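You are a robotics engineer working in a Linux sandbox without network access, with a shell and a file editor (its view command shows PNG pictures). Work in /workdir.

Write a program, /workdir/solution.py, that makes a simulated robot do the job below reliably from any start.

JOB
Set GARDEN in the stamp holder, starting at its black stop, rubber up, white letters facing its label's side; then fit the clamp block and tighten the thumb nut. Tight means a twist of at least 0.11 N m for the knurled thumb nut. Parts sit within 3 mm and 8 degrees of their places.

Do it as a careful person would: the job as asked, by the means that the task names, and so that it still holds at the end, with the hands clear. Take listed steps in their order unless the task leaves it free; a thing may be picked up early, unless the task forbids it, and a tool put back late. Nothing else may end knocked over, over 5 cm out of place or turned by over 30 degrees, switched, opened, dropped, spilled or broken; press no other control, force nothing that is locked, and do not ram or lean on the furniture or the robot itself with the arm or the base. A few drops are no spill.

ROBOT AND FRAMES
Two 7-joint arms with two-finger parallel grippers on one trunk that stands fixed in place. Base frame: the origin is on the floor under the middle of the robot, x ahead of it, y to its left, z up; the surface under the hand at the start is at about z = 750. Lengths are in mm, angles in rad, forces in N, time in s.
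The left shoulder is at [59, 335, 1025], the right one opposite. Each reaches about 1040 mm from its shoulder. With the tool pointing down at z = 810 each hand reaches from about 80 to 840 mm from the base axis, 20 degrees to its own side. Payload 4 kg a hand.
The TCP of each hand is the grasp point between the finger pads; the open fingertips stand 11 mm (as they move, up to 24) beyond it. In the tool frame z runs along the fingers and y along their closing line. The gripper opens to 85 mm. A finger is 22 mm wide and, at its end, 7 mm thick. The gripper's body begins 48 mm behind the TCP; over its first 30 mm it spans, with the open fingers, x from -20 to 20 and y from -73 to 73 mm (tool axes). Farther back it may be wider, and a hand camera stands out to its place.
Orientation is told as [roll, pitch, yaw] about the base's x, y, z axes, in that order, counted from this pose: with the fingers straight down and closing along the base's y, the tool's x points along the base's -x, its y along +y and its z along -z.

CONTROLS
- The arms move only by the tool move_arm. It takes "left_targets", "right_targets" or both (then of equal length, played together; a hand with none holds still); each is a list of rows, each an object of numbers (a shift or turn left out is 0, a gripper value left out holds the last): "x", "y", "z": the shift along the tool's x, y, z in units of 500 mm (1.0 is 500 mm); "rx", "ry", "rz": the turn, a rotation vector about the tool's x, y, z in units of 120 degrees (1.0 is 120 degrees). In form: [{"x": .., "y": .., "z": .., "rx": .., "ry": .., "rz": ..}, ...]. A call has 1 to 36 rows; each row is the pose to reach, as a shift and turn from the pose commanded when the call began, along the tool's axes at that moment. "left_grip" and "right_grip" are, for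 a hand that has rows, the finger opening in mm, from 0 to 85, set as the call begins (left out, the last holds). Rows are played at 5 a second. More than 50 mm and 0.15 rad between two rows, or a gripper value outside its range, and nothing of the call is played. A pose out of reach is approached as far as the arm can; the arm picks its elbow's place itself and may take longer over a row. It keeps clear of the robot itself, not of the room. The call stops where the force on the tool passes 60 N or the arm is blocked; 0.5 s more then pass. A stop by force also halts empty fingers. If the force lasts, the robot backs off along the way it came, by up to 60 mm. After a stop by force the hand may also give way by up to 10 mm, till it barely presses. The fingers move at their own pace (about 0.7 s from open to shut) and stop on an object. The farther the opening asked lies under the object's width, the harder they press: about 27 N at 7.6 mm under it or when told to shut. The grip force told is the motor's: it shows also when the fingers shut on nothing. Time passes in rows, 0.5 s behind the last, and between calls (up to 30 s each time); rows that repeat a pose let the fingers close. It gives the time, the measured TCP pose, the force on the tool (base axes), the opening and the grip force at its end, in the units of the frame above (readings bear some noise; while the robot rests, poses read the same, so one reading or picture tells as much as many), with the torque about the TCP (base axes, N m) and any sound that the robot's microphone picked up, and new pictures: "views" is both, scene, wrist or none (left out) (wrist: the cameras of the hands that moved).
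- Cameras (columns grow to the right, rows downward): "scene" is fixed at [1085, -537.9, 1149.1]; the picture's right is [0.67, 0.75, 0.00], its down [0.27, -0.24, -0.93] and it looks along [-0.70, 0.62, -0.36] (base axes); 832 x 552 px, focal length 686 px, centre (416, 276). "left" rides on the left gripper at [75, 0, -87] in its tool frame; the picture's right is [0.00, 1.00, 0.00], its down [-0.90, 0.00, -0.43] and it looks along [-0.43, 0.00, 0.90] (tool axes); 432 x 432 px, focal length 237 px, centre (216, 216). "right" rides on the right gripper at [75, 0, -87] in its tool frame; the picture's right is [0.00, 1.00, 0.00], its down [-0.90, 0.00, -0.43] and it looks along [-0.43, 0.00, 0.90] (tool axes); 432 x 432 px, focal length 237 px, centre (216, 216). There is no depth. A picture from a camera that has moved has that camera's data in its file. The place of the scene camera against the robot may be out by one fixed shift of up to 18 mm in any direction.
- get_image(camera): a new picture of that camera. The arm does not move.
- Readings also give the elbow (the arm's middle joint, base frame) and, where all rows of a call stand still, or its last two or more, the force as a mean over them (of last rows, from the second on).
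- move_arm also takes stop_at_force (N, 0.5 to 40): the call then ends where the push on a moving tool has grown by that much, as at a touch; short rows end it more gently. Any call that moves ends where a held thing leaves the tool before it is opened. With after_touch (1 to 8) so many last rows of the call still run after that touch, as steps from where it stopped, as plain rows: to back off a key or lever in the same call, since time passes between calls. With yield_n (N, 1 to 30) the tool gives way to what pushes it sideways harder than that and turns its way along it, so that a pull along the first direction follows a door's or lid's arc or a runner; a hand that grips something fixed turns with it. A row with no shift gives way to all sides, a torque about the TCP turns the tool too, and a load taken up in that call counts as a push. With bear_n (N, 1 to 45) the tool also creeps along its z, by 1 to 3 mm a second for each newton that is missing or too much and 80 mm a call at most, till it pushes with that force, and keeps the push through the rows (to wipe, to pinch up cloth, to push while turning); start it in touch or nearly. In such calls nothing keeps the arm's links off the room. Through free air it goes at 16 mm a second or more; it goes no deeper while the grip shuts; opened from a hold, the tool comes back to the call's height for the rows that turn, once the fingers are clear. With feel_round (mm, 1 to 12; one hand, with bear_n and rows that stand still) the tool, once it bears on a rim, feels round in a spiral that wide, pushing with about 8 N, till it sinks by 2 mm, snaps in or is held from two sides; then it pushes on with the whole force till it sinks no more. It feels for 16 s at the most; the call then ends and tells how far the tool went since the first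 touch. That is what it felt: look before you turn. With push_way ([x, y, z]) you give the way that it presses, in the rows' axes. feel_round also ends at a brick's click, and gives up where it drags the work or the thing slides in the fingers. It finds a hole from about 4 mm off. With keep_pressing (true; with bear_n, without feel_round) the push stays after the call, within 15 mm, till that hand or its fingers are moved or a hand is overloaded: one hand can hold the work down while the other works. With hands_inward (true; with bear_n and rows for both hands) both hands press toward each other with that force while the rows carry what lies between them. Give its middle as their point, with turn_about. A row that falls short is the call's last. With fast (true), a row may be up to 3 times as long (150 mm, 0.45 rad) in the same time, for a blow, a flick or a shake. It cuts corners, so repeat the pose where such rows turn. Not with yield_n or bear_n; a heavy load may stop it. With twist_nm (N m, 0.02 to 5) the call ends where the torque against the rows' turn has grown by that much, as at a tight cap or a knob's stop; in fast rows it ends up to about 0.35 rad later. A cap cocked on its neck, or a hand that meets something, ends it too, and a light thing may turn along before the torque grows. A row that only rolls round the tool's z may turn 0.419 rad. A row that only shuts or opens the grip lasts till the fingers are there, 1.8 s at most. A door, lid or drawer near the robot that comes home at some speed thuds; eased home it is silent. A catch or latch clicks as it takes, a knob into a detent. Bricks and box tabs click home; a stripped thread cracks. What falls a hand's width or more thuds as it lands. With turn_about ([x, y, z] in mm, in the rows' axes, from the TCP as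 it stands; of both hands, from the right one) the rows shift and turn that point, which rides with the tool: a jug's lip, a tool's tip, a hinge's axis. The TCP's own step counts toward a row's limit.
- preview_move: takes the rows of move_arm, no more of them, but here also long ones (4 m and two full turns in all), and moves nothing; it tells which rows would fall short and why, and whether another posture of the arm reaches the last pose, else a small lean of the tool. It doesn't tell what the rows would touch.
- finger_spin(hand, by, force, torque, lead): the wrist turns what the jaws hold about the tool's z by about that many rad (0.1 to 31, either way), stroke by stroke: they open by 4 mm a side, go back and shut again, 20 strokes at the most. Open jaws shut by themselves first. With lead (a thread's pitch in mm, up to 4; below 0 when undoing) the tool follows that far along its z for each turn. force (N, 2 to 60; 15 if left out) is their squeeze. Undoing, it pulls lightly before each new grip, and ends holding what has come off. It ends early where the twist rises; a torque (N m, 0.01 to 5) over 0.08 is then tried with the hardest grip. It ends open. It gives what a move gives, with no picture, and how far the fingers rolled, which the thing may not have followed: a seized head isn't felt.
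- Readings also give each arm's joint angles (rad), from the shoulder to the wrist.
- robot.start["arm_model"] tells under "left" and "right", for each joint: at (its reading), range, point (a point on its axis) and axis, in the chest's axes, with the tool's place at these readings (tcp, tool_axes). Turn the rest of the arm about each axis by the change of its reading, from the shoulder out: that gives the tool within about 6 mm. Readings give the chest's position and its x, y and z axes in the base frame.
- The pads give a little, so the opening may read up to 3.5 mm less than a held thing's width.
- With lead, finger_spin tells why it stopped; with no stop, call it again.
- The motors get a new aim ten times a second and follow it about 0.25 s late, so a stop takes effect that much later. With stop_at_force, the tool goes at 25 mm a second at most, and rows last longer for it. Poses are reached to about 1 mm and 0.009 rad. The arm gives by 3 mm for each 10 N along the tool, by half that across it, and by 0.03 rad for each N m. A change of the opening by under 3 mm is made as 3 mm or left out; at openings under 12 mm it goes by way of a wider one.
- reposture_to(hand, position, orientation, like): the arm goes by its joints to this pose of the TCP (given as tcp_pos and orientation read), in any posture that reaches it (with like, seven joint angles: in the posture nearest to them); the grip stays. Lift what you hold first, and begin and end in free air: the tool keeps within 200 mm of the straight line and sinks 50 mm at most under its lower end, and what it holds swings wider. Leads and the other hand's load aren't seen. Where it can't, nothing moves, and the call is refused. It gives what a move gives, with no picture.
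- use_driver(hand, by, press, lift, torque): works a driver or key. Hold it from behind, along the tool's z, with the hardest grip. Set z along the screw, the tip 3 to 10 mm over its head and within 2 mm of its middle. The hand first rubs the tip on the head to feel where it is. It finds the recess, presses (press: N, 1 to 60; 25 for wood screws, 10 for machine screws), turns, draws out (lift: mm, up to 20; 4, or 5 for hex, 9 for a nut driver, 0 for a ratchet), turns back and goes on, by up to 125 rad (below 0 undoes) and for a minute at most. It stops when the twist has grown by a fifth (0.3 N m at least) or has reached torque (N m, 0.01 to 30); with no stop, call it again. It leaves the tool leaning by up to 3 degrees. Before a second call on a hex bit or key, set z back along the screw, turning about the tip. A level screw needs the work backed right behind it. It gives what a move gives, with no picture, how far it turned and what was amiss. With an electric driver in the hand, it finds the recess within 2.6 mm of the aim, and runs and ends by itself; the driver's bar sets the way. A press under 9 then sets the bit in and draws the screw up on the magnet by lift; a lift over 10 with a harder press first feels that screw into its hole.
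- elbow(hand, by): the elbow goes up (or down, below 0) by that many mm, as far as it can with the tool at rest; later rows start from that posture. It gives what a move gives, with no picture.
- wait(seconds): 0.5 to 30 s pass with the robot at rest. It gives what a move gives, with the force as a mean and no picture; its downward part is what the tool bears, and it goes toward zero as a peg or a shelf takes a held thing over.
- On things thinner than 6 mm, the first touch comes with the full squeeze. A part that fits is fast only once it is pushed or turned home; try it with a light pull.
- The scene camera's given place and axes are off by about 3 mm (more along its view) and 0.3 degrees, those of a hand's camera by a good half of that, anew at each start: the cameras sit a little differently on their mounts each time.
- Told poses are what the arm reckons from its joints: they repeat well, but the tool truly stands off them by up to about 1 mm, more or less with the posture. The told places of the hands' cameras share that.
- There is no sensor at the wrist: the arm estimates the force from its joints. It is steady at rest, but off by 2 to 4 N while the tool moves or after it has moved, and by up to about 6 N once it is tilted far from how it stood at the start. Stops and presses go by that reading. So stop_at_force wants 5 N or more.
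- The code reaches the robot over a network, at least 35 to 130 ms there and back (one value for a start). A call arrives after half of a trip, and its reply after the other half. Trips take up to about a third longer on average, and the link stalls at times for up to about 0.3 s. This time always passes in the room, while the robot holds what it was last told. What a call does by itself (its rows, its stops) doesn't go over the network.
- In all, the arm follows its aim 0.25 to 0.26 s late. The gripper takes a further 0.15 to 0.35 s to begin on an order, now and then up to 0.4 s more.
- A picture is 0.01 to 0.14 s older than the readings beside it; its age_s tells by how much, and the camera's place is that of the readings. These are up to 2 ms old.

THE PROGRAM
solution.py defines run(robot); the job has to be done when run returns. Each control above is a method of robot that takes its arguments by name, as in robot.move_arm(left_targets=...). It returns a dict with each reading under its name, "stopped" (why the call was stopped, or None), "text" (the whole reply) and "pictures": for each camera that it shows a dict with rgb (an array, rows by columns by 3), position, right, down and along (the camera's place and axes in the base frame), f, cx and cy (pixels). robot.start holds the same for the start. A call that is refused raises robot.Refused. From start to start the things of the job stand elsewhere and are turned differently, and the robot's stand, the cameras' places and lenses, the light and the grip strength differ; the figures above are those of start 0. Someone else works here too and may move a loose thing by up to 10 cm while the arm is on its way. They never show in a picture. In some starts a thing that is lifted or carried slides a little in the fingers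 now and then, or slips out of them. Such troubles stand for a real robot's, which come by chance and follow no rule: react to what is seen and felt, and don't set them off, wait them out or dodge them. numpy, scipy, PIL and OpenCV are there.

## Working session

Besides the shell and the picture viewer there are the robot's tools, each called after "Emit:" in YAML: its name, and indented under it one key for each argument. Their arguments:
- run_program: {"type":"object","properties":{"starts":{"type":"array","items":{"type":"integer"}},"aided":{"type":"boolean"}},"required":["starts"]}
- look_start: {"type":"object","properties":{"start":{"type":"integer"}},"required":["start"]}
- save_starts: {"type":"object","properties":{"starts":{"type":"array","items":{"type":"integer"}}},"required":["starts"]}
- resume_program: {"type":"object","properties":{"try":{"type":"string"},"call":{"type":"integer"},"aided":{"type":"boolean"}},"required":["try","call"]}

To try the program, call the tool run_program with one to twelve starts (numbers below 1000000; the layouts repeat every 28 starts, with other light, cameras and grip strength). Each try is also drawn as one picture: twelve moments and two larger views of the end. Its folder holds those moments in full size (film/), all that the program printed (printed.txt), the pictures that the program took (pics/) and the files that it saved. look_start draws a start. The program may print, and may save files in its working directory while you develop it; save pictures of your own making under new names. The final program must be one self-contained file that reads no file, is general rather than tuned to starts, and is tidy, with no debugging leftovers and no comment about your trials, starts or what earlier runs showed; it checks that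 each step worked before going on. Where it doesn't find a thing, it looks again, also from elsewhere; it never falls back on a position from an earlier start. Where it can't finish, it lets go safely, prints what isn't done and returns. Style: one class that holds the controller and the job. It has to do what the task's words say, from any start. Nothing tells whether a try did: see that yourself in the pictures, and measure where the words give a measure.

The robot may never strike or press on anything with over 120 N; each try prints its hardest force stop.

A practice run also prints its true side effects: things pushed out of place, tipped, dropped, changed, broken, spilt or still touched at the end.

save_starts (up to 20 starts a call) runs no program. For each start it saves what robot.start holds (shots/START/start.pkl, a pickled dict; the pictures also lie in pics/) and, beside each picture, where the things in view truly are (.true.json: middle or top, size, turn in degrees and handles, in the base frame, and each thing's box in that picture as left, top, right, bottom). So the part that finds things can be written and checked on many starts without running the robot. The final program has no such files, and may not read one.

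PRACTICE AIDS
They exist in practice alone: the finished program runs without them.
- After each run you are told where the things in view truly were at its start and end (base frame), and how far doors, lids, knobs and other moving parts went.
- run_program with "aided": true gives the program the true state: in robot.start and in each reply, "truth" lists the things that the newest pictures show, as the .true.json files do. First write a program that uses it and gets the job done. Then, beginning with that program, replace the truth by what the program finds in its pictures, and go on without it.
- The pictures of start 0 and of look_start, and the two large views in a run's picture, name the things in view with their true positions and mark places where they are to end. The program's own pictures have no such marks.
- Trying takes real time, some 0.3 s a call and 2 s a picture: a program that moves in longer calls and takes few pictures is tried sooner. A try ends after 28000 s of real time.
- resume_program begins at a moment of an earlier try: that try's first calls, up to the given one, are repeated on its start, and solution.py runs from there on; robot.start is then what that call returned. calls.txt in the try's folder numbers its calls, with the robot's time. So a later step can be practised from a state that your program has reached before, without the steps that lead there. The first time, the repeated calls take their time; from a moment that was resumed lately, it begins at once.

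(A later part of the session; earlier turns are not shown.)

```bash
cd /workdir && cat src/e_plan.py lib.py dev.py build.sh sumr.py
```

```text
# ------------------------------------------------------------------------------ planning the moves

ORDER = [*WORD, "clamp", "nut"]
GAP = 13.0
OUTLINE = corners(np.r_[gripper_boxes(20), finger_boxes(OPEN)]).reshape(-1, 3)
SKINS = {kind: skin(MODELS[kind].boxes if kind == "holder" else [solid(kind)], 1.0)
         for kind in ("block", "clamp", "nut", "holder")}
MAP_CORNER, MAP_SIZE = np.array([150.0, -750.0]), np.array([950, 1500])
# The turns after which a part is as good as before.
SYMMETRIES = {"block": np.eye(4)[None], "holder": np.eye(4)[None], "clamp": np.array(TURNS[::2]),
              "nut": np.array([flip @ spin for flip in TURNS[::4]
                               for spin in pose_of(axes=turn(Z, np.radians(np.arange(0, 360, 15))))])}


def place_of(name):
    """Where a letter, the clamp or the nut belongs, in the holder's frame."""
    if name in WORD:
        width, _, height = SIZES["block"]
        return pose_of((STOP_X + (WORD.index(name) + 0.5) * width, 0, FLOOR_Z + height / 2))
    return pose_of((STUD_X, 0, FLOOR_Z + (name == "nut") * SIZES["clamp"][2] + SIZES[name][2] / 2))


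@functools.lru_cache(None)
def gripper_skin(width):
    """Points on the fingers, as they close on a part of this width, and on the rest of the hand."""
    boxes = gripper_boxes(width + GAP)
    return (skin(np.r_[finger_boxes(width)[[0, 4]], boxes[[0, 1, 4, 5]]], 6.5),
            skin(boxes[[2, 3, 6, 7, 8, 9, 10]], 20))


def grasps_of(kind, closings, depths, offsets, leans=(0, 15, 35)):
    """The tool poses in a part's frame by which it can be held, with their widths and costs.

    The fingertips pass the middle by one of the depths, unless the ground under the part forbids it.
    """
    half, rows = solid(kind)[1], []
    ups = [Z] if kind == "holder" else np.r_[np.eye(3), -np.eye(3)]
    for across, up, depth, lean, way, offset, flip in itertools.product(
            closings, ups, depths, leans, (1, -1), offsets, (1, -1)):
        variants = (lean > 0 and offset != 0) + (lean > 30 and depth != depths[0])
        if up @ across or (way < 0 and not lean) or (variants and kind != "holder"):
            continue
        side, sine, cosine = way * np.cross(across, up), np.sin(np.radians(lean)), np.cos(np.radians(lean))
        back, width = cosine * up + sine * side, 2 * half @ across
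        tip = (max(-depth * cosine, 1.8 + 11 * sine - half @ np.abs(up)) * up + offset * side
               + (lean > 30) * max(-depth * sine, 1.8 + 11 * cosine - half @ np.abs(side)) * side)
        pose = pose_of(tip + back * tip_length(width), np.c_[np.cross(back, flip * across), flip * across, -back])
        final = (depth, lean, across[1], up[2], tip[0]) == (depths[0], 0, 1, 1, 4 if kind == "block" else 0)
        cost = (tip @ side / 30) ** 2 + 0.4 * (depth != depths[0]) + 0.3 * (width > 25)
        rows.append((pose, width, cost, final))
    return SimpleNamespace(**dict(zip(("poses", "widths", "costs", "final"), map(np.array, zip(*rows)))))


def subset(grasps, which):
    return SimpleNamespace(**{name: rows[which] for name, rows in vars(grasps).items()})


def holder_grasps():
    """The grasps to carry the holder by, and those that keep it still clear of the turning hand."""
    grasps = grasps_of("holder", [Y], (17, 13), (-88, -30, -12, 0, 12, 30, 88), (0, 15, 25, 35, 55))
    body = apply(grasps.poses, gripper_skin(SIZES["holder"][1])[1])
    over = (np.abs(body[..., 0]) < 105) & (np.abs(body[..., 1]) < 20) & (body[..., 2] < 31)
    apart = np.hypot(body[..., 0] - STUD_X, body[..., 1]).min(1)
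    return (subset(grasps, ~over.any(1) & which) for which in (True, apart > 135))


GRASPS = {"block": grasps_of("block", [X, Y, Z], (3, -1), (0, 4, -4)),
          "clamp": grasps_of("clamp", [X, Y, Z], (-1, -2.5), [0]), "nut": grasps_of("nut", [Y, Z], (3, 0), [0])}
GRASPS["holder"], STEADYING = holder_grasps()
# The tool's place for turning the nut, in the holder's frame, with its fingertips just over the clamp.
TURNING = pose_of((STUD_X, 0, FLOOR_Z + SIZES["clamp"][2] + 2.5 + tip_length(SIZES["nut"][0])), DOWN)


def cells(points):
    index = (points[..., :2] - MAP_CORNER + 0.5).astype(np.int32).clip(0, MAP_SIZE - 1)
    return index[..., 0], index[..., 1]


def grown(heights, radius):
    return cv2.dilate(heights, cv2.getStructuringElement(cv2.MORPH_ELLIPSE, (2 * radius + 1,) * 2))


def relief_of(board, things):
    """Maps of the work place: heights as they are and with a margin, and the way to the next thing.

    With the margin, the table beside and behind the board counts as cluttered.
    """
    rim = apply(board, corners([solid("board")])[0, [1, 3, 7, 5]])
    off_board, tops = np.ones(MAP_SIZE, np.uint8), np.zeros(MAP_SIZE, np.float32)
    cv2.fillConvexPoly(off_board, np.transpose(cells(rim)[::-1]).copy(), 0)
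    ground = grown(np.float32(BOARD_Z - BOARD_SIZE[2] * off_board), 1)
    clutter = np.clip((cv2.distanceTransform(off_board, cv2.DIST_L2, 3) - 45) / 2, 0, 45)
    clutter[:cells(rim)[0].min()] = 0
    for thing in things:
        points = apply(thing.pose, SKINS[thing.kind])
        np.maximum.at(tops, cells(points), points[:, 2])
    return SimpleNamespace(board=board, tight=np.maximum(ground, grown(tops, 1)),
                           wide=np.maximum(ground + clutter, grown(tops, 7) + 4),
                           room=cv2.distanceTransform(np.uint8(tops == 0), cv2.DIST_L2, 5))


def headroom(heights, poses, points):
    """For each pose, how far the lowest of its points stays over a map of heights."""
    chunks = (apply(np.float32(some), np.float32(points)) for some in np.array_split(poses, len(poses) // 500 + 1))
    return np.concatenate([(world[..., 2] - heights[cells(world)]).min(-1) for world in chunks])


def reach_costs(arm, tools):
    """The strain of poses and of the way up from them; those near a failed one cost more."""
    costs = np.maximum(strain(arm, tools), strain(arm, shifted(tools, 50 * Z)))
    for failed in arm.shunned:
        near = np.linalg.norm(tools[..., :3, 3] - failed[:3, 3], axis=-1) < 25
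        costs = costs + 2.0 * (near & ((tools[..., :3, :3] * failed[:3, :3]).sum((-1, -2)) > 2.9))
    return costs


def grasp_costs(arms, relief, grasps, poses):
    """The cost of holding a part at each pose, with each hand, by each grasp."""
    tools = poses[:, None] @ grasps.poses
    costs = np.full((len(HANDS),) + tools.shape[:2], np.inf)
    for width in set(grasps.widths):
        which = (tools[..., 2, 2] < -0.5) & (np.abs(tools[..., 2, 1]) < 0.5) & (grasps.widths == width)
        some, (fingers, body) = tools[which], gripper_skin(width)
        cost = np.array([reach_costs(arms[hand], some) for hand in HANDS])
        cost += 1.5 * (1 + some[:, 2, 2]) + np.abs(some[:, 2, 1])
        for heights, points, least, price in ((relief.wide, body, 3, np.inf), (relief.tight, fingers, 1, np.inf),
                                              (relief.wide, fingers, 1, 0.7), (relief.wide, body, 12, 0.2)):
            live = np.flatnonzero(np.isfinite(cost).any(0))
            cost[:, live[headroom(heights, some[live], points) < least]] += price
        costs[:, which] = cost
    return costs.transpose(1, 0, 2)


def resting_poses(kind, relief):
    """Poses on free spots of the board where a part may be set down on its way."""
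    places = apply(relief.board, np.insert(grid(np.arange(-250, 251, 10), np.arange(-85, 86, 10)), 2, 0, 1))[:, :2]
    room, spots = relief.room[cells(places)], []
    while room.max() > np.linalg.norm(solid(kind)[1]) + 12 and len(spots) < 24:
        spots.append(places[room.argmax()])
        room = np.where(np.linalg.norm(places - spots[-1], axis=1) < 40, 0, room)
    sides = {"block": TURNS[:4], "clamp": TURNS[:1], "nut": TURNS[1:2]}[kind]
    rests = [np.eye(3)] + [ON_SIDE @ side[:3, :3] for side in sides]
    axes = np.concatenate([turn(Z, np.radians(np.arange(0, 360, 30))) @ rest for rest in rests])
    return settle(kind, relief.board, np.reshape(spots, (-1, 2)).repeat(len(axes), 0),
                  np.tile(axes, (len(spots), 1, 1)))


def ways_to_take(part):
    """The poses that a part may be taken for, and their costs: a tipped one also counts as half righted."""
    tilt = untwist(pose_of(axes=level(part.kind, part.pose) @ part.pose[:3, :3].T))[3:]
    shares = np.array([0, 0.5] if np.linalg.norm(tilt) > 0.1 else [0])
    pivot = pose_of(apply(part.pose, part.model.boxes[0].mean(0)))
    poses = pivot @ pose_of(axes=turn(tilt, shares)) @ inverse(pivot) @ part.pose
    turns = SYMMETRIES[part.kind]
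    return (poses[:, None] @ turns).reshape(-1, 4, 4), 2 * shares.repeat(len(turns))


def plan_move(arms, relief, part, goals, arriving):
    """The first move of the cheapest way to one of the goals, by way of rests on the board if need be.

    Arriving is the cost of reaching each goal with each hand by each grasp.
    """
    grasps, (starts, misfits) = GRASPS[part.kind], ways_to_take(part)
    leaving = grasp_costs(arms, relief, grasps, starts) + grasps.costs + misfits[:, None, None]
    ends, onward = goals, arriving
    if (leaving.min(0) + arriving.min(0)).min() > 2.2 and part.kind != "holder":
        rests = resting_poses(part.kind, relief)
        detour = sum(np.linalg.norm(rests[:, :3, 3] - end[:3, 3], axis=1) for end in (part.pose, goals[0])) / 800
        holding = grasp_costs(arms, relief, grasps, rests)
        ends = np.r_[goals, rests]
        for _ in range(3):
            left = (holding + grasps.costs + onward.min(0)).min((1, 2)) + 1.5 + detour
            onward = np.r_[arriving, holding + left[:, None, None]]
    total = leaving.min(0) + onward.min(0)
    if not np.isfinite(total.min()):
        return None
    hand, k = np.unravel_index(total.argmin(), total.shape)
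    end = onward[:, hand, k].argmin()
    return SimpleNamespace(hand=HANDS[hand], grasp=grasps.poses[k], width=grasps.widths[k], cost=total.min(),
                           start=starts[leaving[:, hand, k].argmin()], end=ends[end], last=end < len(goals))


def seating_costs(arms, kind, goals):
    """The cost of putting a part into the holder, at each goal, with each hand, by each grasp."""
    grasps = GRASPS[kind]
    costs = np.stack([reach_costs(arms[hand], goals[:, None] @ grasps.poses) for hand in HANDS], 1)
    costs += 0.3 * (grasps.poses[:, 0, 0] < 0) * (kind == "block")
    return np.where(grasps.final & (goals[:, None, None, 2, 2] * grasps.poses[:, 2, 2] < -0.9), costs, np.inf)


def tightening_costs(arms, relief, holders, spare):
    """For each pose of the holder, the cost of each hand steadying it by each grasp while the other turns."""
    costs = grasp_costs(arms, relief, STEADYING, holders) if relief else np.stack(
        [reach_costs(arms[hand], holders[:, None] @ STEADYING.poses) for hand in HANDS], 1)
    for k, (helper, turner) in enumerate((HANDS, HANDS[::-1])):
        turning = posture(arms[turner], holders[:, None] @ TURNING)
        apart = (posture(arms[helper], holders[:, None] @ STEADYING.poses).wrist - turning.wrist)[..., 1]
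        costs[:, k] += np.where((apart * (1 - 2 * k) > 135 + spare) & (turning.spare > spare), 0, np.inf)
    return costs


def work_costs(arms, relief, holders, spare):
    """How ill each pose of the holder suits the job, with some mm of reach and room to spare."""
    feet = apply(holders, corners([[(-70 - spare / 2, -12, 0), (55 + spare / 2, 12, 0)]])[0])
    fine = (past_edge(relief.board, feet)[0].max(1) < 0) & (holders[:, 2, 2] > 0.998)
    costs = np.where(fine, tightening_costs(arms, None, holders, spare).min((1, 2)), np.inf)
    for name in (WORD[0], WORD[2], WORD[-1]):
        tools = holders @ pose_of(place_of(name)[:3, 3] + 30 * Z, DOWN)
        reach = np.max([posture(arms[hand], tools).spare for hand in HANDS], 0)
        costs += np.where(reach > spare + 8, np.maximum(1 - reach / 80, 0) / 2, np.inf)
    live = np.flatnonzero(np.isfinite(costs))
    lane = skin([[(-90, -30, 3), (80, 30, 3)]], 8)
    costs[live[headroom(relief.tight, holders[live], lane) < 0]] = np.inf
    return costs


def work_poses(arms, relief, lasting, holder):
    """The best poses to bring the holder to, and their costs; lasting maps what will stay on the board."""
    places = apply(relief.board, np.insert(grid(np.arange(-260, 261, 8), np.arange(-92, 93, 8)), 2, 0, 1))[:, :2]
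    turns = np.radians(np.arange(-180, 180, 7.5))
    axes = turn(Z, turns) @ level("holder", holder.pose)
    poses = pose_of(np.insert(places, 2, BOARD_Z + STUD_Z, 1)[:, None], axes).reshape(-1, 4, 4)
    costs = np.linalg.norm(poses[:, :2, 3] - holder.pose[:2, 3], axis=1) / 100 + np.tile(np.abs(turns), len(places))
    room = relief.room[cells(apply(poses, np.linspace(-84 * X, 84 * X, 12)))].min(1) - SIZES["holder"][1] / 2
    poses, costs = poses[room > 10], (costs + np.maximum(28 - room, 0) / 15)[room > 10]
    costs += work_costs(arms, relief, poses, 45)
    best = np.argsort(costs)[:600]
    costs = costs[best] + tightening_costs(arms, lasting, poses[best], 45).min((1, 2)) / 2
    return poses[best], costs


def viewpoints(point, heading, distance):
    """Tool poses from which the hand's camera looks at a point, and how far each is from the one asked."""
    swerves, leans = grid(np.radians(np.arange(-180, 180, 15)), (0, 0.2, 0.4, 0.6)).T
    sight = CAMERA_AT + distance * unit(Z - 0.2 * X)
    for hand, side in zip(HANDS, (1, -1)):
        out = unit((point - (0, 330 * side, 0)) * (1, 1, 0))
        axes = turn(np.cross(out, Z), leans) @ turn(Z, heading + swerves) @ DOWN
        costs = np.abs(swerves) + 2 * leans + max(0, -side * point[1]) / 150
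        yield hand, raised(pose_of(point - axes @ sight, axes), OUTLINE), costs
import pickle,glob,time,sys
for f in ('a_geom','b_models','c_vision','d_find','e_plan'): exec(compile(open(f'/workdir/src/{f}.py').read(),f,'exec'))
np.set_printoptions(precision=2,suppress=True,linewidth=170)
def load(path,idx=None):
    S=pickle.load(open(path if isinstance(path,str) else f'/workdir/data/{path}.pkl','rb'))
    if idx is not None: S=[S[i] for i in idx]
    V=[view_of(s['pic'],s['cam'],np.eye(4),[(s['tool'],gripper_boxes(s['width'])[:9])]) for s in S]
    return S,V
KIND={'letter':'block','clamp':'clamp','knurled':'nut','stamp':'holder','green':'board'}
def true_parts(truth):
    out={}
    for n,t in truth.items():
        k=KIND.get(n.split()[0])
        if k and ('board' not in n or 'craft' in n) and (k!='board' or 'board' in n):
            p=part_of(k,pose_of(t['centre'],turn(Z,np.radians(t['yaw']))));p.tilt=t['tilt'];p.name=n.split()[1].upper() if k=='block' else k;p.true=p.pose.copy();out[p.name]=p
    return out
def draw(view,parts,k=2):
    im=cv2.resize(view.rgb[...,::-1].clip(0,255).astype(np.uint8),None,fx=k,fy=k,interpolation=cv2.INTER_CUBIC)
    for p in parts:
        m=edge_matches(p,view,parts,1.5)
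        if m is None: continue
        for u,w in zip(project(view,m[0])[0],m[3]): cv2.circle(im,tuple(((u+.5)*k-.5).round().astype(int)),1 if k>2 else 0,(0,255,255) if w>.5 else (255,0,255),-1)
    return im
def tile(ims,nc,path='/workdir/v/a.png'):
    ims=list(ims)
    while len(ims)%nc: ims.append(ims[0]*0)
    cv2.imwrite(path,np.vstack([np.hstack(ims[i:i+nc]) for i in range(0,len(ims),nc)]))
def shot(run,i):
    global _S,_R
    if globals().get('_R')!=run: _S=pickle.load(open(glob.glob(f'/workdir/runs/{run}*/shots.pkl')[0],'rb'));_R=run
    s=_S[i];v=view_of(s['pic'],s['cam'],s['mount'],[(t,gripper_boxes(w)[:9 if h==s['cam'] else None]) for h,(t,w) in s['tools'].items()])
    P={}
    for k,n,p in s['parts']: P[n]=part_of(k,p.copy());P[n].name=n
    if s['held']: P[s['held'][0]].pose=s['tool']@s['held'][1]
    return s,v,P
def crop(v,parts,pt,r=70,k=4,mask=True):
    im=draw(v,parts,k)
    if mask:
        c,_=cv2.findContours(cv2.resize(np.uint8(v.free),None,fx=k,fy=k,interpolation=cv2.INTER_NEAREST),cv2.RETR_LIST,cv2.CHAIN_APPROX_SIMPLE);cv2.drawContours(im,c,-1,(255,128,0),1)
    u=project(v,pt)[0].clip(r,432-r).astype(int)
    return im[(u[1]-r)*k:(u[1]+r)*k,(u[0]-r)*k:(u[0]+r)*k]


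# ---- development wrapper
import pickle, time, traceback, os
np.set_printoptions(precision=2, suppress=True, linewidth=200)
_KIND={'letter':'block','clamp':'clamp','knurled':'nut','stamp':'holder'}
class Dev(StampSetter):
    def __init__(s, robot):
        if 'arm_model' not in robot.start or not robot.start.get('pictures') or 'scene' not in robot.start['pictures']:
            st=pickle.load(open('/workdir/shots/%d/start.pkl'%RESUME_START,'rb'))
            robot.start['arm_model']=st['arm_model'];robot.start['pictures']=st['pictures']
        s.f=open('log.txt','w');s.shots=[];s.truth={};s.events=[];s.quiet=False
        super().__init__(robot)
    def log(s,*a):
        print('%6.1f'%s.reading['t'],*a,file=s.f,flush=True)
    def ev(s,t): s.events.append(t)
    def err(s,p):
        t=s.truth.get(p.name)
        return '' if t is None else 'TRUTH d=%s yaw %.1f/%s tilt %s'%((p.pose[:3,3]-t['centre']).round(1),np.degrees(np.arctan2(p.pose[1,0],p.pose[0,0])),t['yaw'],t['tilt'])
    def play(s,hand,poses,grip=None,**o):
        r=super().play(hand,poses,grip,**o);R=s.reading
        e=untwist(inverse(poses[-1])@s.tool(hand))
        snd=[l for l in R['text'].split('\n') if 'sound' in l or 'hear' in l]
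        if not r or 'stop_at_force' in o or grip==0 or snd:
            s.log('   play',hand[0],len(poses),'ok' if r else 'SHORT','err',e[:3].round(1),e[3:].round(3).tolist(),'F',R[hand+'_wrist_force'],'w',R[hand+'_width'],(R['stopped'] or '')[:110],'' if r or R['stopped'] else R[hand+'_joint angles'],*snd)
        return r
    def picture(s,hand):
        v=super().picture(hand)
        for t in s.reading.get('truth',[]):
            n=t['name'].split();k=_KIND.get(n[0])
            if k: s.truth[n[1].upper() if k=='block' else k]=t
        s.shots.append(dict(cam=hand,pic=s.reading['pictures'][hand],tool=s.tool(hand),width=s.width(hand),mount=s.mounts[hand].copy(),t=s.reading['t'],truth=dict(s.truth),
            parts=[(p.kind,p.name,p.pose.copy()) for p in s.parts],board=s.board.pose,held=s.held and (s.held.part.name,s.held.pose.copy()),tools={h:(s.tool(h),s.width(h)) for h in HANDS}))
        return v
    def locate(s,views):
        t=time.process_time();s.quiet=True;super().locate(views);s.quiet=False
        s.log('locate %.0fs shots..%d'%(time.process_time()-t,len(s.shots)-1),[untwist(m).round(3).tolist() for m in s.mounts.values()])
        for p in s.parts: s.log('    ',p.name,p.pose[:3,3].round(1),'up',p.pose[2,:3].round(2),'m%.2f n%.0f c%.2f'%(p.match,p.shown,credit(p,s.board.pose)) if hasattr(p,'match') else '','sure %.1f %.1f'%(p.sure_letter,p.sure_turn) if p.kind=='block' else '',s.err(p))
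    def refit(s,p,*v):
        b=p.pose;r=super().refit(p,*v);d=untwist(inverse(b)@p.pose)
        if not s.quiet: s.log('  refit',p.name,'shot',len(s.shots)-1,'m%.2f n%.0f'%(p.presence,p.shown),'moved',d[:3].round(1),'%.3f'%d[5],s.err(p))
        return r
    def sight_in(s):
        b=s.held.pose.copy()
        try: super().sight_in()
        finally:
            p=s.held.part;seen=inverse(s.tool(s.held.hand))@p.pose
            s.log('  inhand',p.name,'m%.2f n%.0f'%(p.presence,p.shown),'shift',(seen-b)[:3,3].round(2),'rot',untwist(seen@inverse(b))[3:].round(3).tolist(),'w',s.width(s.held.hand),s.err(p))
    def take(s,p,m):
        ln=lambda t:round(np.degrees(np.arccos(np.clip(-t[2,2],-1,1))))
        e=getattr(m,'end',m.start)
        s.log('TAKE',p.name,m.hand,'lean',ln(m.start@m.grasp),ln(e@m.grasp),'w',m.width,'to',e[:3,3].round(),'last',getattr(m,'last',''),'cost %.1f'%getattr(m,'cost',0));s.ev(p.name[:2]+m.hand[0]);super().take(p,m)
    def inspect(s,b):
        s.log('INSPECT',b.name,'%.1f %.1f'%(b.sure_letter,b.sure_turn));s.ev('?'+b.name);super().inspect(b);s.log('   ->',b.name,'%.1f %.1f'%(b.sure_letter,b.sure_turn))
    def spin(s,hand,a,t):
        r=super().spin(hand,a,t)
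        R=s.reading;s.log('  spin',R[hand+'_tcp_pos'],R[hand+'_wrist_force'],R[hand+'_ft_torque'],' | '.join(l[:300] for l in R['text'].split('\n') if not l.startswith(('left','right','chest','t:'))));return r
    def free_hands(s):
        import sys
        e=sys.exc_info()[1];s.log('TROUBLE',e,'' if isinstance(e,Trouble) else traceback.format_exc());s.ev('!');super().free_hands()
    def proofread(s):
        s.log('PROOF');super().proofread();s.log('   ->',[(p.name,'%.0f/%.0f'%(p.sure_letter,p.sure_turn)) for p in s.seated() if p.kind=='block'])
RESUME_START=6
def run(robot):
    d=Dev(robot)
    try: d.work()
    except Exception: print(traceback.format_exc()[-900:])
    finally:
        print(' '.join(d.events));d.log('END',' '.join(d.events));pickle.dump(d.shots,open('shots.pkl','wb'))
#!/bin/bash
cd /workdir; cat src/[a-f]_*.py > final.py; if [ "$1" = final ]; then cp final.py solution.py; else cat final.py dev.py $1 > solution.py; fi; python3 -c "import solution" && wc -l final.py
import sys,glob,re
for f in sorted(glob.glob(f'/workdir/runs/{sys.argv[1]}_*/log.txt')):
    L=open(f).read().split('\n');print('==',f.split('/')[-2],L[-2][:150])
    ms=[float(m) for l in L for m in re.findall(r'(?:refit|inhand) .*? m(\d\.\d\d)',l)]
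    for i,l in enumerate(L):
        m=re.search(r'(refit|inhand) .*? m(\d\.\d\d)',l)
        sh=re.search(r'shift \[(.*?)\] rot \[(.*?)\]',l)
        if 'TROUBLE' in l or 'SHORT' in l or 'INSPECT' in l or 'sound' in l or (m and float(m[2])<.42) or (sh and (max(abs(float(x)) for x in sh[1].split())>1.6 or max(abs(float(x)) for x in sh[2].split(','))>.045)):
            print(re.sub(r' +',' ',re.sub(r'stopped in row.*changed by as much.*','(force)',l))[:190])
    print('   spins:',' '.join(re.search(r'rolled: ([\d.]+)',l)[1][:4]+('T' if 'torque asked' in l else '?' if 'stopped' in l else '') for l in L if ' spin ' in l and 'rolled' in l))
```

```bash
cd /workdir && cat src/a_geom.py src/b_models.py
```

```text
"""Sets GARDEN in the stamp holder, fits the clamp block and tightens the thumb nut.

Every part is found by fitting a model of its edges and colours to the pictures of the hand
cameras. Lengths are in mm and angles in rad. A pose is a 4 x 4 matrix in the base frame.
"""
import contextlib
import functools
import itertools
from types import SimpleNamespace

import cv2
import numpy as np
from scipy.optimize import linear_sum_assignment
from scipy.spatial.transform import Rotation

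WORD = "GARDEN"
HANDS = ("left", "right")
X, Y, Z = np.eye(3)

# The table and the craft board on it.
TABLE_Z = 750.0
BOARD_SIZE = np.array([580.0, 235.0, 9.0])
BOARD_Z = TABLE_Z + BOARD_SIZE[2]
SAFE_Z = BOARD_Z + 58.0

# The holder's frame has its origin in the middle of its bounding box, x from the stop to the
# stud and the label on the -y side. A block's z points to its rubber, its white letter to -y.
SIZES = {"block": (20.0, 20.0, 33.0), "clamp": (64.0, 20.0, 17.0), "nut": (21.5, 21.5, 12.7),
         "holder": (200.0, 44.0, 40.0), "board": tuple(BOARD_SIZE)}
FLOOR_Z, RAIL_Z, STOP_Z, STUD_Z = -6.0, 2.3, 10.2, 20.0
STOP_X, STUD_X = -90.5, 63.6
CHANNEL, RAIL, RUBBER = 21.0, 4.0, (18.6, 2.0)


# ------------------------------------------------------------------------------------ geometry

def turn(axis, angle):
    """The rotation matrix (or one for each angle) about an axis."""
    return Rotation.from_rotvec(np.multiply.outer(angle, axis)).as_matrix()


def pose_of(place=(0, 0, 0), axes=np.eye(3)):
    """The pose (or an array of them) with a place and axes."""
    pose = np.zeros(np.broadcast_shapes(np.shape(place)[:-1], np.shape(axes)[:-2]) + (4, 4))
    pose[..., :3, :3], pose[..., :3, 3], pose[..., 3, 3] = axes, place, 1
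    return pose


def twist(six):
    """The pose of a shift followed by a rotation vector."""
    return pose_of(six[:3], Rotation.from_rotvec(six[3:]).as_matrix())


def untwist(pose):
    return np.r_[pose[:3, 3], Rotation.from_matrix(pose[:3, :3]).as_rotvec()]


def inverse(pose):
    return np.linalg.inv(pose)


def apply(pose, points):
    """The points as a pose (or each of an array of poses) carries them."""
    place = pose[:3, 3] if pose.ndim == 2 else pose[..., None, :3, 3]
    return points @ np.swapaxes(pose[..., :3, :3], -1, -2) + place


def shifted(pose, shift):
    """The pose moved along the base's axes."""
    return pose_of(pose[..., :3, 3] + shift, pose[..., :3, :3])


def unit(vectors):
    return vectors / np.maximum(np.linalg.norm(vectors, axis=-1, keepdims=True), 1e-9)


def dot(a, b):
    return (a * b).sum(-1)


def angle_between(a, b):
    return np.arccos(np.clip(dot(unit(a), unit(b)), -1, 1))


def swing(a, b):
    """The shortest rotation vector that takes direction a to direction b."""
    return unit(np.cross(a, b)) * angle_between(a, b)


def grid(xs, ys):
    return np.stack(np.meshgrid(xs, ys, indexing="ij"), -1).reshape(-1, 2)


def corners(boxes):
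    """The eight corners of each box; a box is its lowest and its highest corner."""
    pick = np.array(list(itertools.product((0, 1), repeat=3)))
    return np.asarray(boxes, float)[:, pick, np.arange(3)]


def skin(boxes, spacing):
    """Points on the surfaces of boxes, no farther apart than the spacing."""
    points = []
    for low, high in boxes:
        lines = [np.linspace(a, b, int(np.ceil((b - a) / spacing)) + 1) for a, b in zip(low, high)]
        block = np.stack(np.meshgrid(*lines), -1).reshape(-1, 3)
        points.append(block[((block == low) | (block == high)).any(1)])
    return np.concatenate(points)


def crosses(points, eye, boxes):
    """Whether the line from each point to the eye passes through one of the boxes."""
    ray = (eye - points)[:, None] + 1e-9
    near = (boxes[:, 0] + 0.3 - points[:, None]) / ray
    far = (boxes[:, 1] - 0.3 - points[:, None]) / ray
    enter, leave = np.minimum(near, far).max(-1), np.maximum(near, far).min(-1)
    return ((enter < leave) & (leave > 0) & (enter < 1)).any(-1)


# ------------------------------------------------------------------------------ gripper and arm

DOWN = np.diag([-1.0, 1.0, -1.0])
CAMERA_AT = np.array([75.0, 0.0, -87.0])
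OPEN = 85.0


def tip_length(opening):
    """How far the fingertips stand beyond the TCP."""
    return float(np.interp(opening, (0, 12, 20, 30, 44, 54, 64, 75, 85),
                           (24.4, 24.6, 24.3, 23.6, 22.1, 20.4, 18.1, 14.9, 11.2)))


def finger_boxes(opening):
    """The two fingers with their linkages, as boxes in the tool frame."""
    tip, inner = tip_length(opening), opening / 2
    one = np.array([[(-11, inner, tip - 38), (11, inner + 7.5, tip)],
                    [(-8, inner + 4, tip - 46), (8, inner + 13.5, tip - 6)],
                    [(-16, inner, tip - 58), (16, inner + 32, tip - 44)],
                    [(-20, min(inner, 26), -80), (20, min(inner + 52, 73), tip - 54)]])
    return np.concatenate([one, np.sort(one * (1, -1, 1), axis=1)])


def gripper_boxes(opening):
    """Fingers, palm, body, camera and wrist, as boxes in the tool frame."""
    return np.concatenate([finger_boxes(opening), [[(-20, -40, -80), (20, 40, -48)],
                                                   [(-65, -48, -160), (42, 48, -78)],
                                                   [(40, -22, -135), (100, 22, -80)],
                                                   [(-50, -50, -330), (50, 50, -160)]]])


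def arm_geometry(model, chest):
    """The shoulder's place and the lengths of the links, from the robot's own arm model."""
    points = np.array(model["point"])
    return SimpleNamespace(
        shoulder=apply(chest, np.r_[points[0, :2], points[1, 2]]),
        upper=np.linalg.norm(points[3] - points[1]), fore=np.linalg.norm(points[5] - points[3]),
        hand=np.linalg.norm(model["tcp"] - points[5]), shunned=[],
        roll_sign=np.sign(np.dot(model["axis"][6], model["tool_axes"][2])))


def posture(arm, tools):
    """How an arm stands, elbow up, with its tool at some poses."""
    along = tools[..., :3, 2]
    wrist = tools[..., :3, 3] - arm.hand * along
    length = np.linalg.norm(wrist - arm.shoulder, axis=-1)
    out = unit(wrist - arm.shoulder)
    up = unit(Z - out[..., 2:] * out)
    dip = np.arccos(np.clip((arm.fore ** 2 + length ** 2 - arm.upper ** 2) / (2 * arm.fore * length), -1, 1))
    fore = np.cos(dip)[..., None] * out - np.sin(dip)[..., None] * up
    under = -np.sin(dip)[..., None] * out - np.cos(dip)[..., None] * up
    return SimpleNamespace(
        wrist=wrist, elbow=wrist - arm.fore * fore, length=length, spare=arm.upper + arm.fore - length,
        bend=angle_between(fore, along), swivel=angle_between(under, along - dot(along, fore)[..., None] * fore),
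        roll=-np.arctan2(dot(fore, tools[..., :3, 1]), dot(fore, tools[..., :3, 0])))


def strain(arm, tools):
    """Zero for poses that suit the arm, more near its limits and infinite beyond them."""
    at = posture(arm, tools)
    cost = np.maximum([1 - at.spare / 60, np.abs(at.roll) - 2.0, 0.8 - at.bend, at.swivel - 1.3], 0).sum(0)
    within = ((at.spare > 16) & (at.length > 300) & (at.bend > 0.45) & (at.bend < 1.85) & (at.swivel < 1.9)
              & (np.abs(at.roll) < 2.55))
    return np.where(within, cost, np.inf)


def raised(tools, points, way=Z, height=SAFE_Z):
    """Tool poses, moved along a way as far as it takes to have some points at a height or over it."""
    lack = np.maximum(height - apply(tools, points)[..., 2].min(-1), 0)
    return shifted(tools, way * (lack / np.maximum(way[..., 2], 0.2))[..., None])


def between(start, goal, roll=None, step=35.0):
    """Poses at even steps from start to goal; roll picks the way round about the tool's z."""
    lean = swing(start[:3, 2], goal[:3, 2])
    rest = (Rotation.from_rotvec(lean).as_matrix() @ start[:3, :3]).T @ goal[:3, :3]
    spin = np.arctan2(rest[1, 0], rest[0, 0])
    if roll is not None:
        spin += 2 * np.pi * round((roll - spin) / (2 * np.pi))
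    shift = goal[:3, 3] - start[:3, 3]
    count = int(max(np.linalg.norm(shift) / step, np.hypot(np.linalg.norm(lean), spin) / 0.14)) + 1
    shares = np.arange(1, count + 1) / count
    return pose_of(start[:3, 3] + np.outer(shares, shift), turn(lean, shares) @ start[:3, :3] @ turn(Z, shares * spin))


# --------------------------------------------------------------------------- models of the parts

# Pictures are balanced so that the board's mat has this RGB value. Each colour is then a middle
# and a spread of log(red / green) and log(green / blue).
MAT = np.array([78.0, 111.0, 86.0])
COLOURS = {"green": (-0.30, 0.22, 0.13, 0.15), "red": (0.66, 0.27, 0.20, 0.20),
           "wood": (0.20, 0.43, 0.11, 0.15), "brown": (0.36, 0.38, 0.11, 0.17),
           "brass": (0.25, 0.80, 0.16, 0.27), "grey": (0.02, 0.09, 0.12, 0.11)}
LAYERS = list(COLOURS) + ["dark", "bare"]
BINS = 8


def box_edges(box, counts, bottom=True):
    """Samples along a box's edges: place, tangent and the normals of the two faces that meet."""
    box, rows = np.array(box, float), []
    for a, side_b, side_c in itertools.product(range(3), (0, 1), (0, 1)):
        b, c = (a + 1) % 3, (a + 2) % 3
        normals = np.eye(3)[[b, c]] * [[2 * side_b - 1], [2 * side_c - 1]]
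        if bottom or normals[:, 2].min() >= 0:
            for share in 0.08 + 0.84 * (np.arange(counts[a]) + 0.5) / max(counts[a], 1):
                place = box[0] + share * (box[1] - box[0])
                place[b], place[c] = box[side_b, b], box[side_c, c]
                rows.append([place, np.eye(3)[a], *normals])
    return rows


def spokes(count):
    return turn(Z, np.arange(count) * 2 * np.pi / count)[:, :, 0]


def rim_edges(middle, radius, facing, count, hole=False):
    """Samples round the rim of a cylinder or a hole whose end faces up (1) or down (-1)."""
    return [[middle + radius * out, np.cross(Z, out), facing * Z, facing * Z if hole else out]
            for out in spokes(count)]


def outline_edges(middle, radius, heights, count=24):
    """Samples on a cylinder's side; they show only where it turns away from the eye."""
    half = turn(Z, np.pi / count)
    return [[middle + radius * out + height * Z, Z, half @ out, half.T @ out]
            for out in spokes(count) for height in heights]


def patch(colour, normal, xs, ys, zs):
    """Samples of a face: place, normal and the layer of its colour."""
    return [np.r_[place, normal, LAYERS.index(colour)] for place in itertools.product(xs, ys, zs)]


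def model_of(boxes, creases, paint, outlines=()):
    """A part's boxes and samples; these are shuffled, so that the first few stand for all."""
    shuffle = np.random.default_rng(0).permutation
    order, paint = shuffle(len(creases) + len(outlines)), shuffle(np.array(paint))
    edges = np.array([*creases, *outlines], float)[order]
    return SimpleNamespace(
        boxes=np.array(boxes, float), points=edges[:, 0], tangents=edges[:, 1], normals=edges[:, 2:],
        smooth=order >= len(creases), spots=paint[:, :3], facing=paint[:, 3:6],
        layers=paint[:, 6].astype(int))


def joined(models, places):
    """One model made of several, each shifted to its place."""
    boxes, creases, paint, outlines = [], [], [], []
    for model, place in zip(models, places):
        edges = np.concatenate([(model.points + place)[:, None], model.tangents[:, None], model.normals], 1)
        boxes += list(model.boxes + place)
        creases += list(edges[~model.smooth])
        outlines += list(edges[model.smooth])
        paint += list(np.c_[model.spots + place, model.facing, model.layers])
    return model_of(boxes, creases, paint, outlines)


def solid(kind):
    return np.outer((-0.5, 0.5), SIZES[kind])


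def block_model():
    x, _, z = solid("block")[1]
    paint = patch("red", Z, (-7, 7), (-7, 0, 7), [z]) + patch("wood", -Z, (-5, 5), (-5, 5), [-z])
    for side in (-1, 1):
        paint += patch("wood", side * X, [side * x], (-5, 5), (-12, -7))
        paint += patch("wood", side * Y, (-5, 5), [side * x], (-12, -7))
    edges = box_edges(solid("block"), (5, 5, 7))
    inset = (RUBBER[0] / 2 / x, RUBBER[0] / 2 / x, 1)
    brim = [[place * inset, *rest] for place, *rest in edges if place[2] == z]
    foot = [[place - RUBBER[1] * Z, along, one + two - Z, one + two - Z] for place, along, one, two in brim]
    core = solid("block") * inset
    return model_of([core], [edge for edge in edges if edge[0][2] < z] + foot, paint, brim)


def clamp_model():
    _, y, z = solid("clamp")[1]
    along = (-26, -17, -9, 9, 17, 26)
    edges, paint = box_edges(solid("clamp"), (10, 6, 3)), []
    for side in (-1, 1):
        edges += rim_edges(side * z * Z, 3.5, side, 10, hole=True)
        paint += patch("grey", side * Z, along, (-5, 5), [side * z])
        paint += patch("dark", side * Z, (-1, 1), (-1, 1), [side * z])
        paint += patch("grey", side * Y, along, [side * y], [0])
    return model_of([solid("clamp")], edges, paint)


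def nut_model():
    radius, _, z = solid("nut")[1]
    edges = []
    paint = [np.r_[radius * out, out, LAYERS.index("brass")] for out in spokes(12)]
    for side in (-1, 1):
        edges += rim_edges(side * z * Z, radius, side, 24) + rim_edges(side * z * Z, 3, side, 8, True)
        paint += patch("brass", side * Z, (-6, 6), (-5, 0, 5), [side * z])
        paint += patch("dark", side * Z, (-0.7, 0.7), [0], [side * z])
    core = solid("nut") * (0.7, 0.7, 1)
    return model_of([core], edges, paint, outline_edges(0 * Z, radius, (-3.5, 0, 3.5)))


def holder_model():
    x, y, z = solid("holder")[1]
    inner, outer = CHANNEL / 2, CHANNEL / 2 + RAIL
    base = [(-x, -y, -z), (x, y, FLOOR_Z)]
    rails = [[(STOP_X, low, FLOOR_Z), (96, low + RAIL, RAIL_Z)] for low in (-outer, inner)]
    stop = [(STOP_X - 7.7, -outer, FLOOR_Z), (STOP_X, outer, STOP_Z)]
    stud = [(STUD_X - 2, -2, FLOOR_Z), (STUD_X + 2, 2, STUD_Z)]
    edges = box_edges(np.add(base, [Z, -0.45 * Z]), (12, 8, 0)) + box_edges(stop, (2, 8, 3), False)
    edges += box_edges(rails[0], (16, 0, 0), False) + box_edges(rails[1], (16, 0, 0), False)
    edges += rim_edges(STUD_X * X + STUD_Z * Z, 2.7, 1, 6)
    along = np.arange(-80, 90, 23)
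    paint = patch("brown", Z, along, (-18, 0, 18), [FLOOR_Z])
    paint += patch("brass", Z, along[::2], (-inner - 2, inner + 2), [RAIL_Z])
    paint += patch("dark", Z, [STOP_X - 4], (-9, -3, 3, 9), [STOP_Z])
    return model_of([base, *rails, stop, stud], edges, paint,
                    outline_edges(STUD_X * X, 3, (11, 14, 17), 12))


def board_model():
    x, y, z = solid("board")[1]
    mat = [(4 - x, 4 - y, -z), (x - 4, y - 4, z)]
    along, across, paint = np.linspace(30 - x, x - 30, 8), (-80, 0, 80), []
    for colour, out in (("green", -30), ("green", -10), ("bare", 2), ("bare", 20)):
        paint += patch(colour, Z, along, (-y - out, y + out), [z])
        paint += patch(colour, Z, (-x - out, x + out), across, [z])
    return model_of([solid("board")], box_edges(mat, (24, 12, 0), False), paint)


MODELS = {"block": block_model(), "clamp": clamp_model(), "nut": nut_model(),
          "holder": holder_model(), "board": board_model()}


def part_of(kind, pose, model=None):
    return SimpleNamespace(kind=kind, name=kind, model=model or MODELS[kind], pose=pose, votes=0.0, looks=0,
                           trusted=False)


def among(part, parts):
    return any(part is other for other in parts)


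# The letters of the set as they stand on the rubber, one character to a square mm.
LETTERS = "GARDENOST"
TYPEFACE = """
|     ...     |      .      |   .....     |             |   .......   |
|  .+#####+   |    .###     | .#######+.  |  ######+.   |  ########+  |
| .###+.+###  |    +###+    | +##++++###  | .###++###.  |  ###+++++.  |
| +#+    .+#  |    #####    | +#+     ##. | .##.   +##. |  ##.        |
|.##.         |   .##.##.   | +#+     ##. | .##     +#+ |  ##.        |
|.##          |   +#. +#+   | +##    .##. | .##     .## |  ###.....   |
|.##    .+++. |   ##. .##   | +########+  | .##     .## |  ########.  |
|.##    +#### |  .##..+##.  | +#######+   | .##     .## |  ##+.....   |
|.##.     +## |  +#######+  | +##   ##+   | .##     +#+ |  ##.        |
| ##+     .## | .###+++###  | +#+   .##.  | .##    .##. |  ##.        |
| .##+. ..##+ | +##     ##. | +#+    +#+  | .##+..+##+  |  ##+......  |
|  .#######+  | +#.     +#+ | .#+     ##. | .#######+   |  #########. |
|    .+++..   | ..       .. |  .       .  |  .++....    |  .........  |
|   .         |    .++..    |    .+++.    |  ++++++++.  |
| .##+    .#. |  .######+   |  .#######.  | +#########  |
| .###.   .#+ | .##+...###  |  +##. .+##  |  ..+###..   |
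| .###+   .#+ | ##+    .##+ |  ##+    ..  |     ##+     |
| .####.  .#+ |.##.     +## |  ###.       |     ##+     |
| .#+.##  .#+ |+##      .## |  .####+.    |     ##+     |
| .#+ +#+ .#+ |+##      .##.|   .+#####.  |     ##+     |
| .#+  ##.+#+ |+##      .## |      .+###. |     ##+     |
| .#+  .####+ |.##.     +## |        .##+ |     ##+     |
| .#+   +###+ | ##+     ##+ |  ++     ##+ |     ##+     |
| .#+   .###+ | .##+...###  |  ###...+##. |     ##+     |
| .#.    +##. |  .######+   |  .#######.  |     +#.     |
|  .      ..  |    ....     |    .+++.    |             |
"""
# The eight turns that leave a block's outline as it is.
TURNS = [pose_of(axes=turn(X, flip) @ turn(Z, spin)) for flip in (0, np.pi) for spin in np.arange(4) * np.pi / 2]


def standardised(rows):
    return unit(rows - rows.mean(-1, keepdims=True))


def block_faces():
    """The rubber and the label of a block: a grid of points, the normal and each letter's pattern."""
    rows = [line.split("|")[1:-1] for line in TYPEFACE.strip().splitlines()]
    glyphs = [np.float32([[" .+#".index(mark) / 3 for mark in row] for row in glyph])
              for band in (rows[:13], rows[13:]) for glyph in zip(*band)]
    x, _, z = solid("block")[1]
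    flat = grid(*[np.arange(-8.5, 8.6, 0.5)] * 2).reshape(35, 35, 2)
    faces = []
    for points, normal, scale, sign in ((np.insert(flat, 2, z, 2), Z, (1, 1), -1),
                                        (np.insert(flat + (0, 3.6), 1, -x, 2), -Y, (1.15, -1.15), 1)):
        inks = [cv2.GaussianBlur(sample(glyph, flat / scale + 6), (0, 0), 1.0) for glyph in glyphs]
        faces.append((points, normal, standardised(np.array([sign * ink[3:-3, 3:-3].ravel() for ink in inks]))))
    return faces
```

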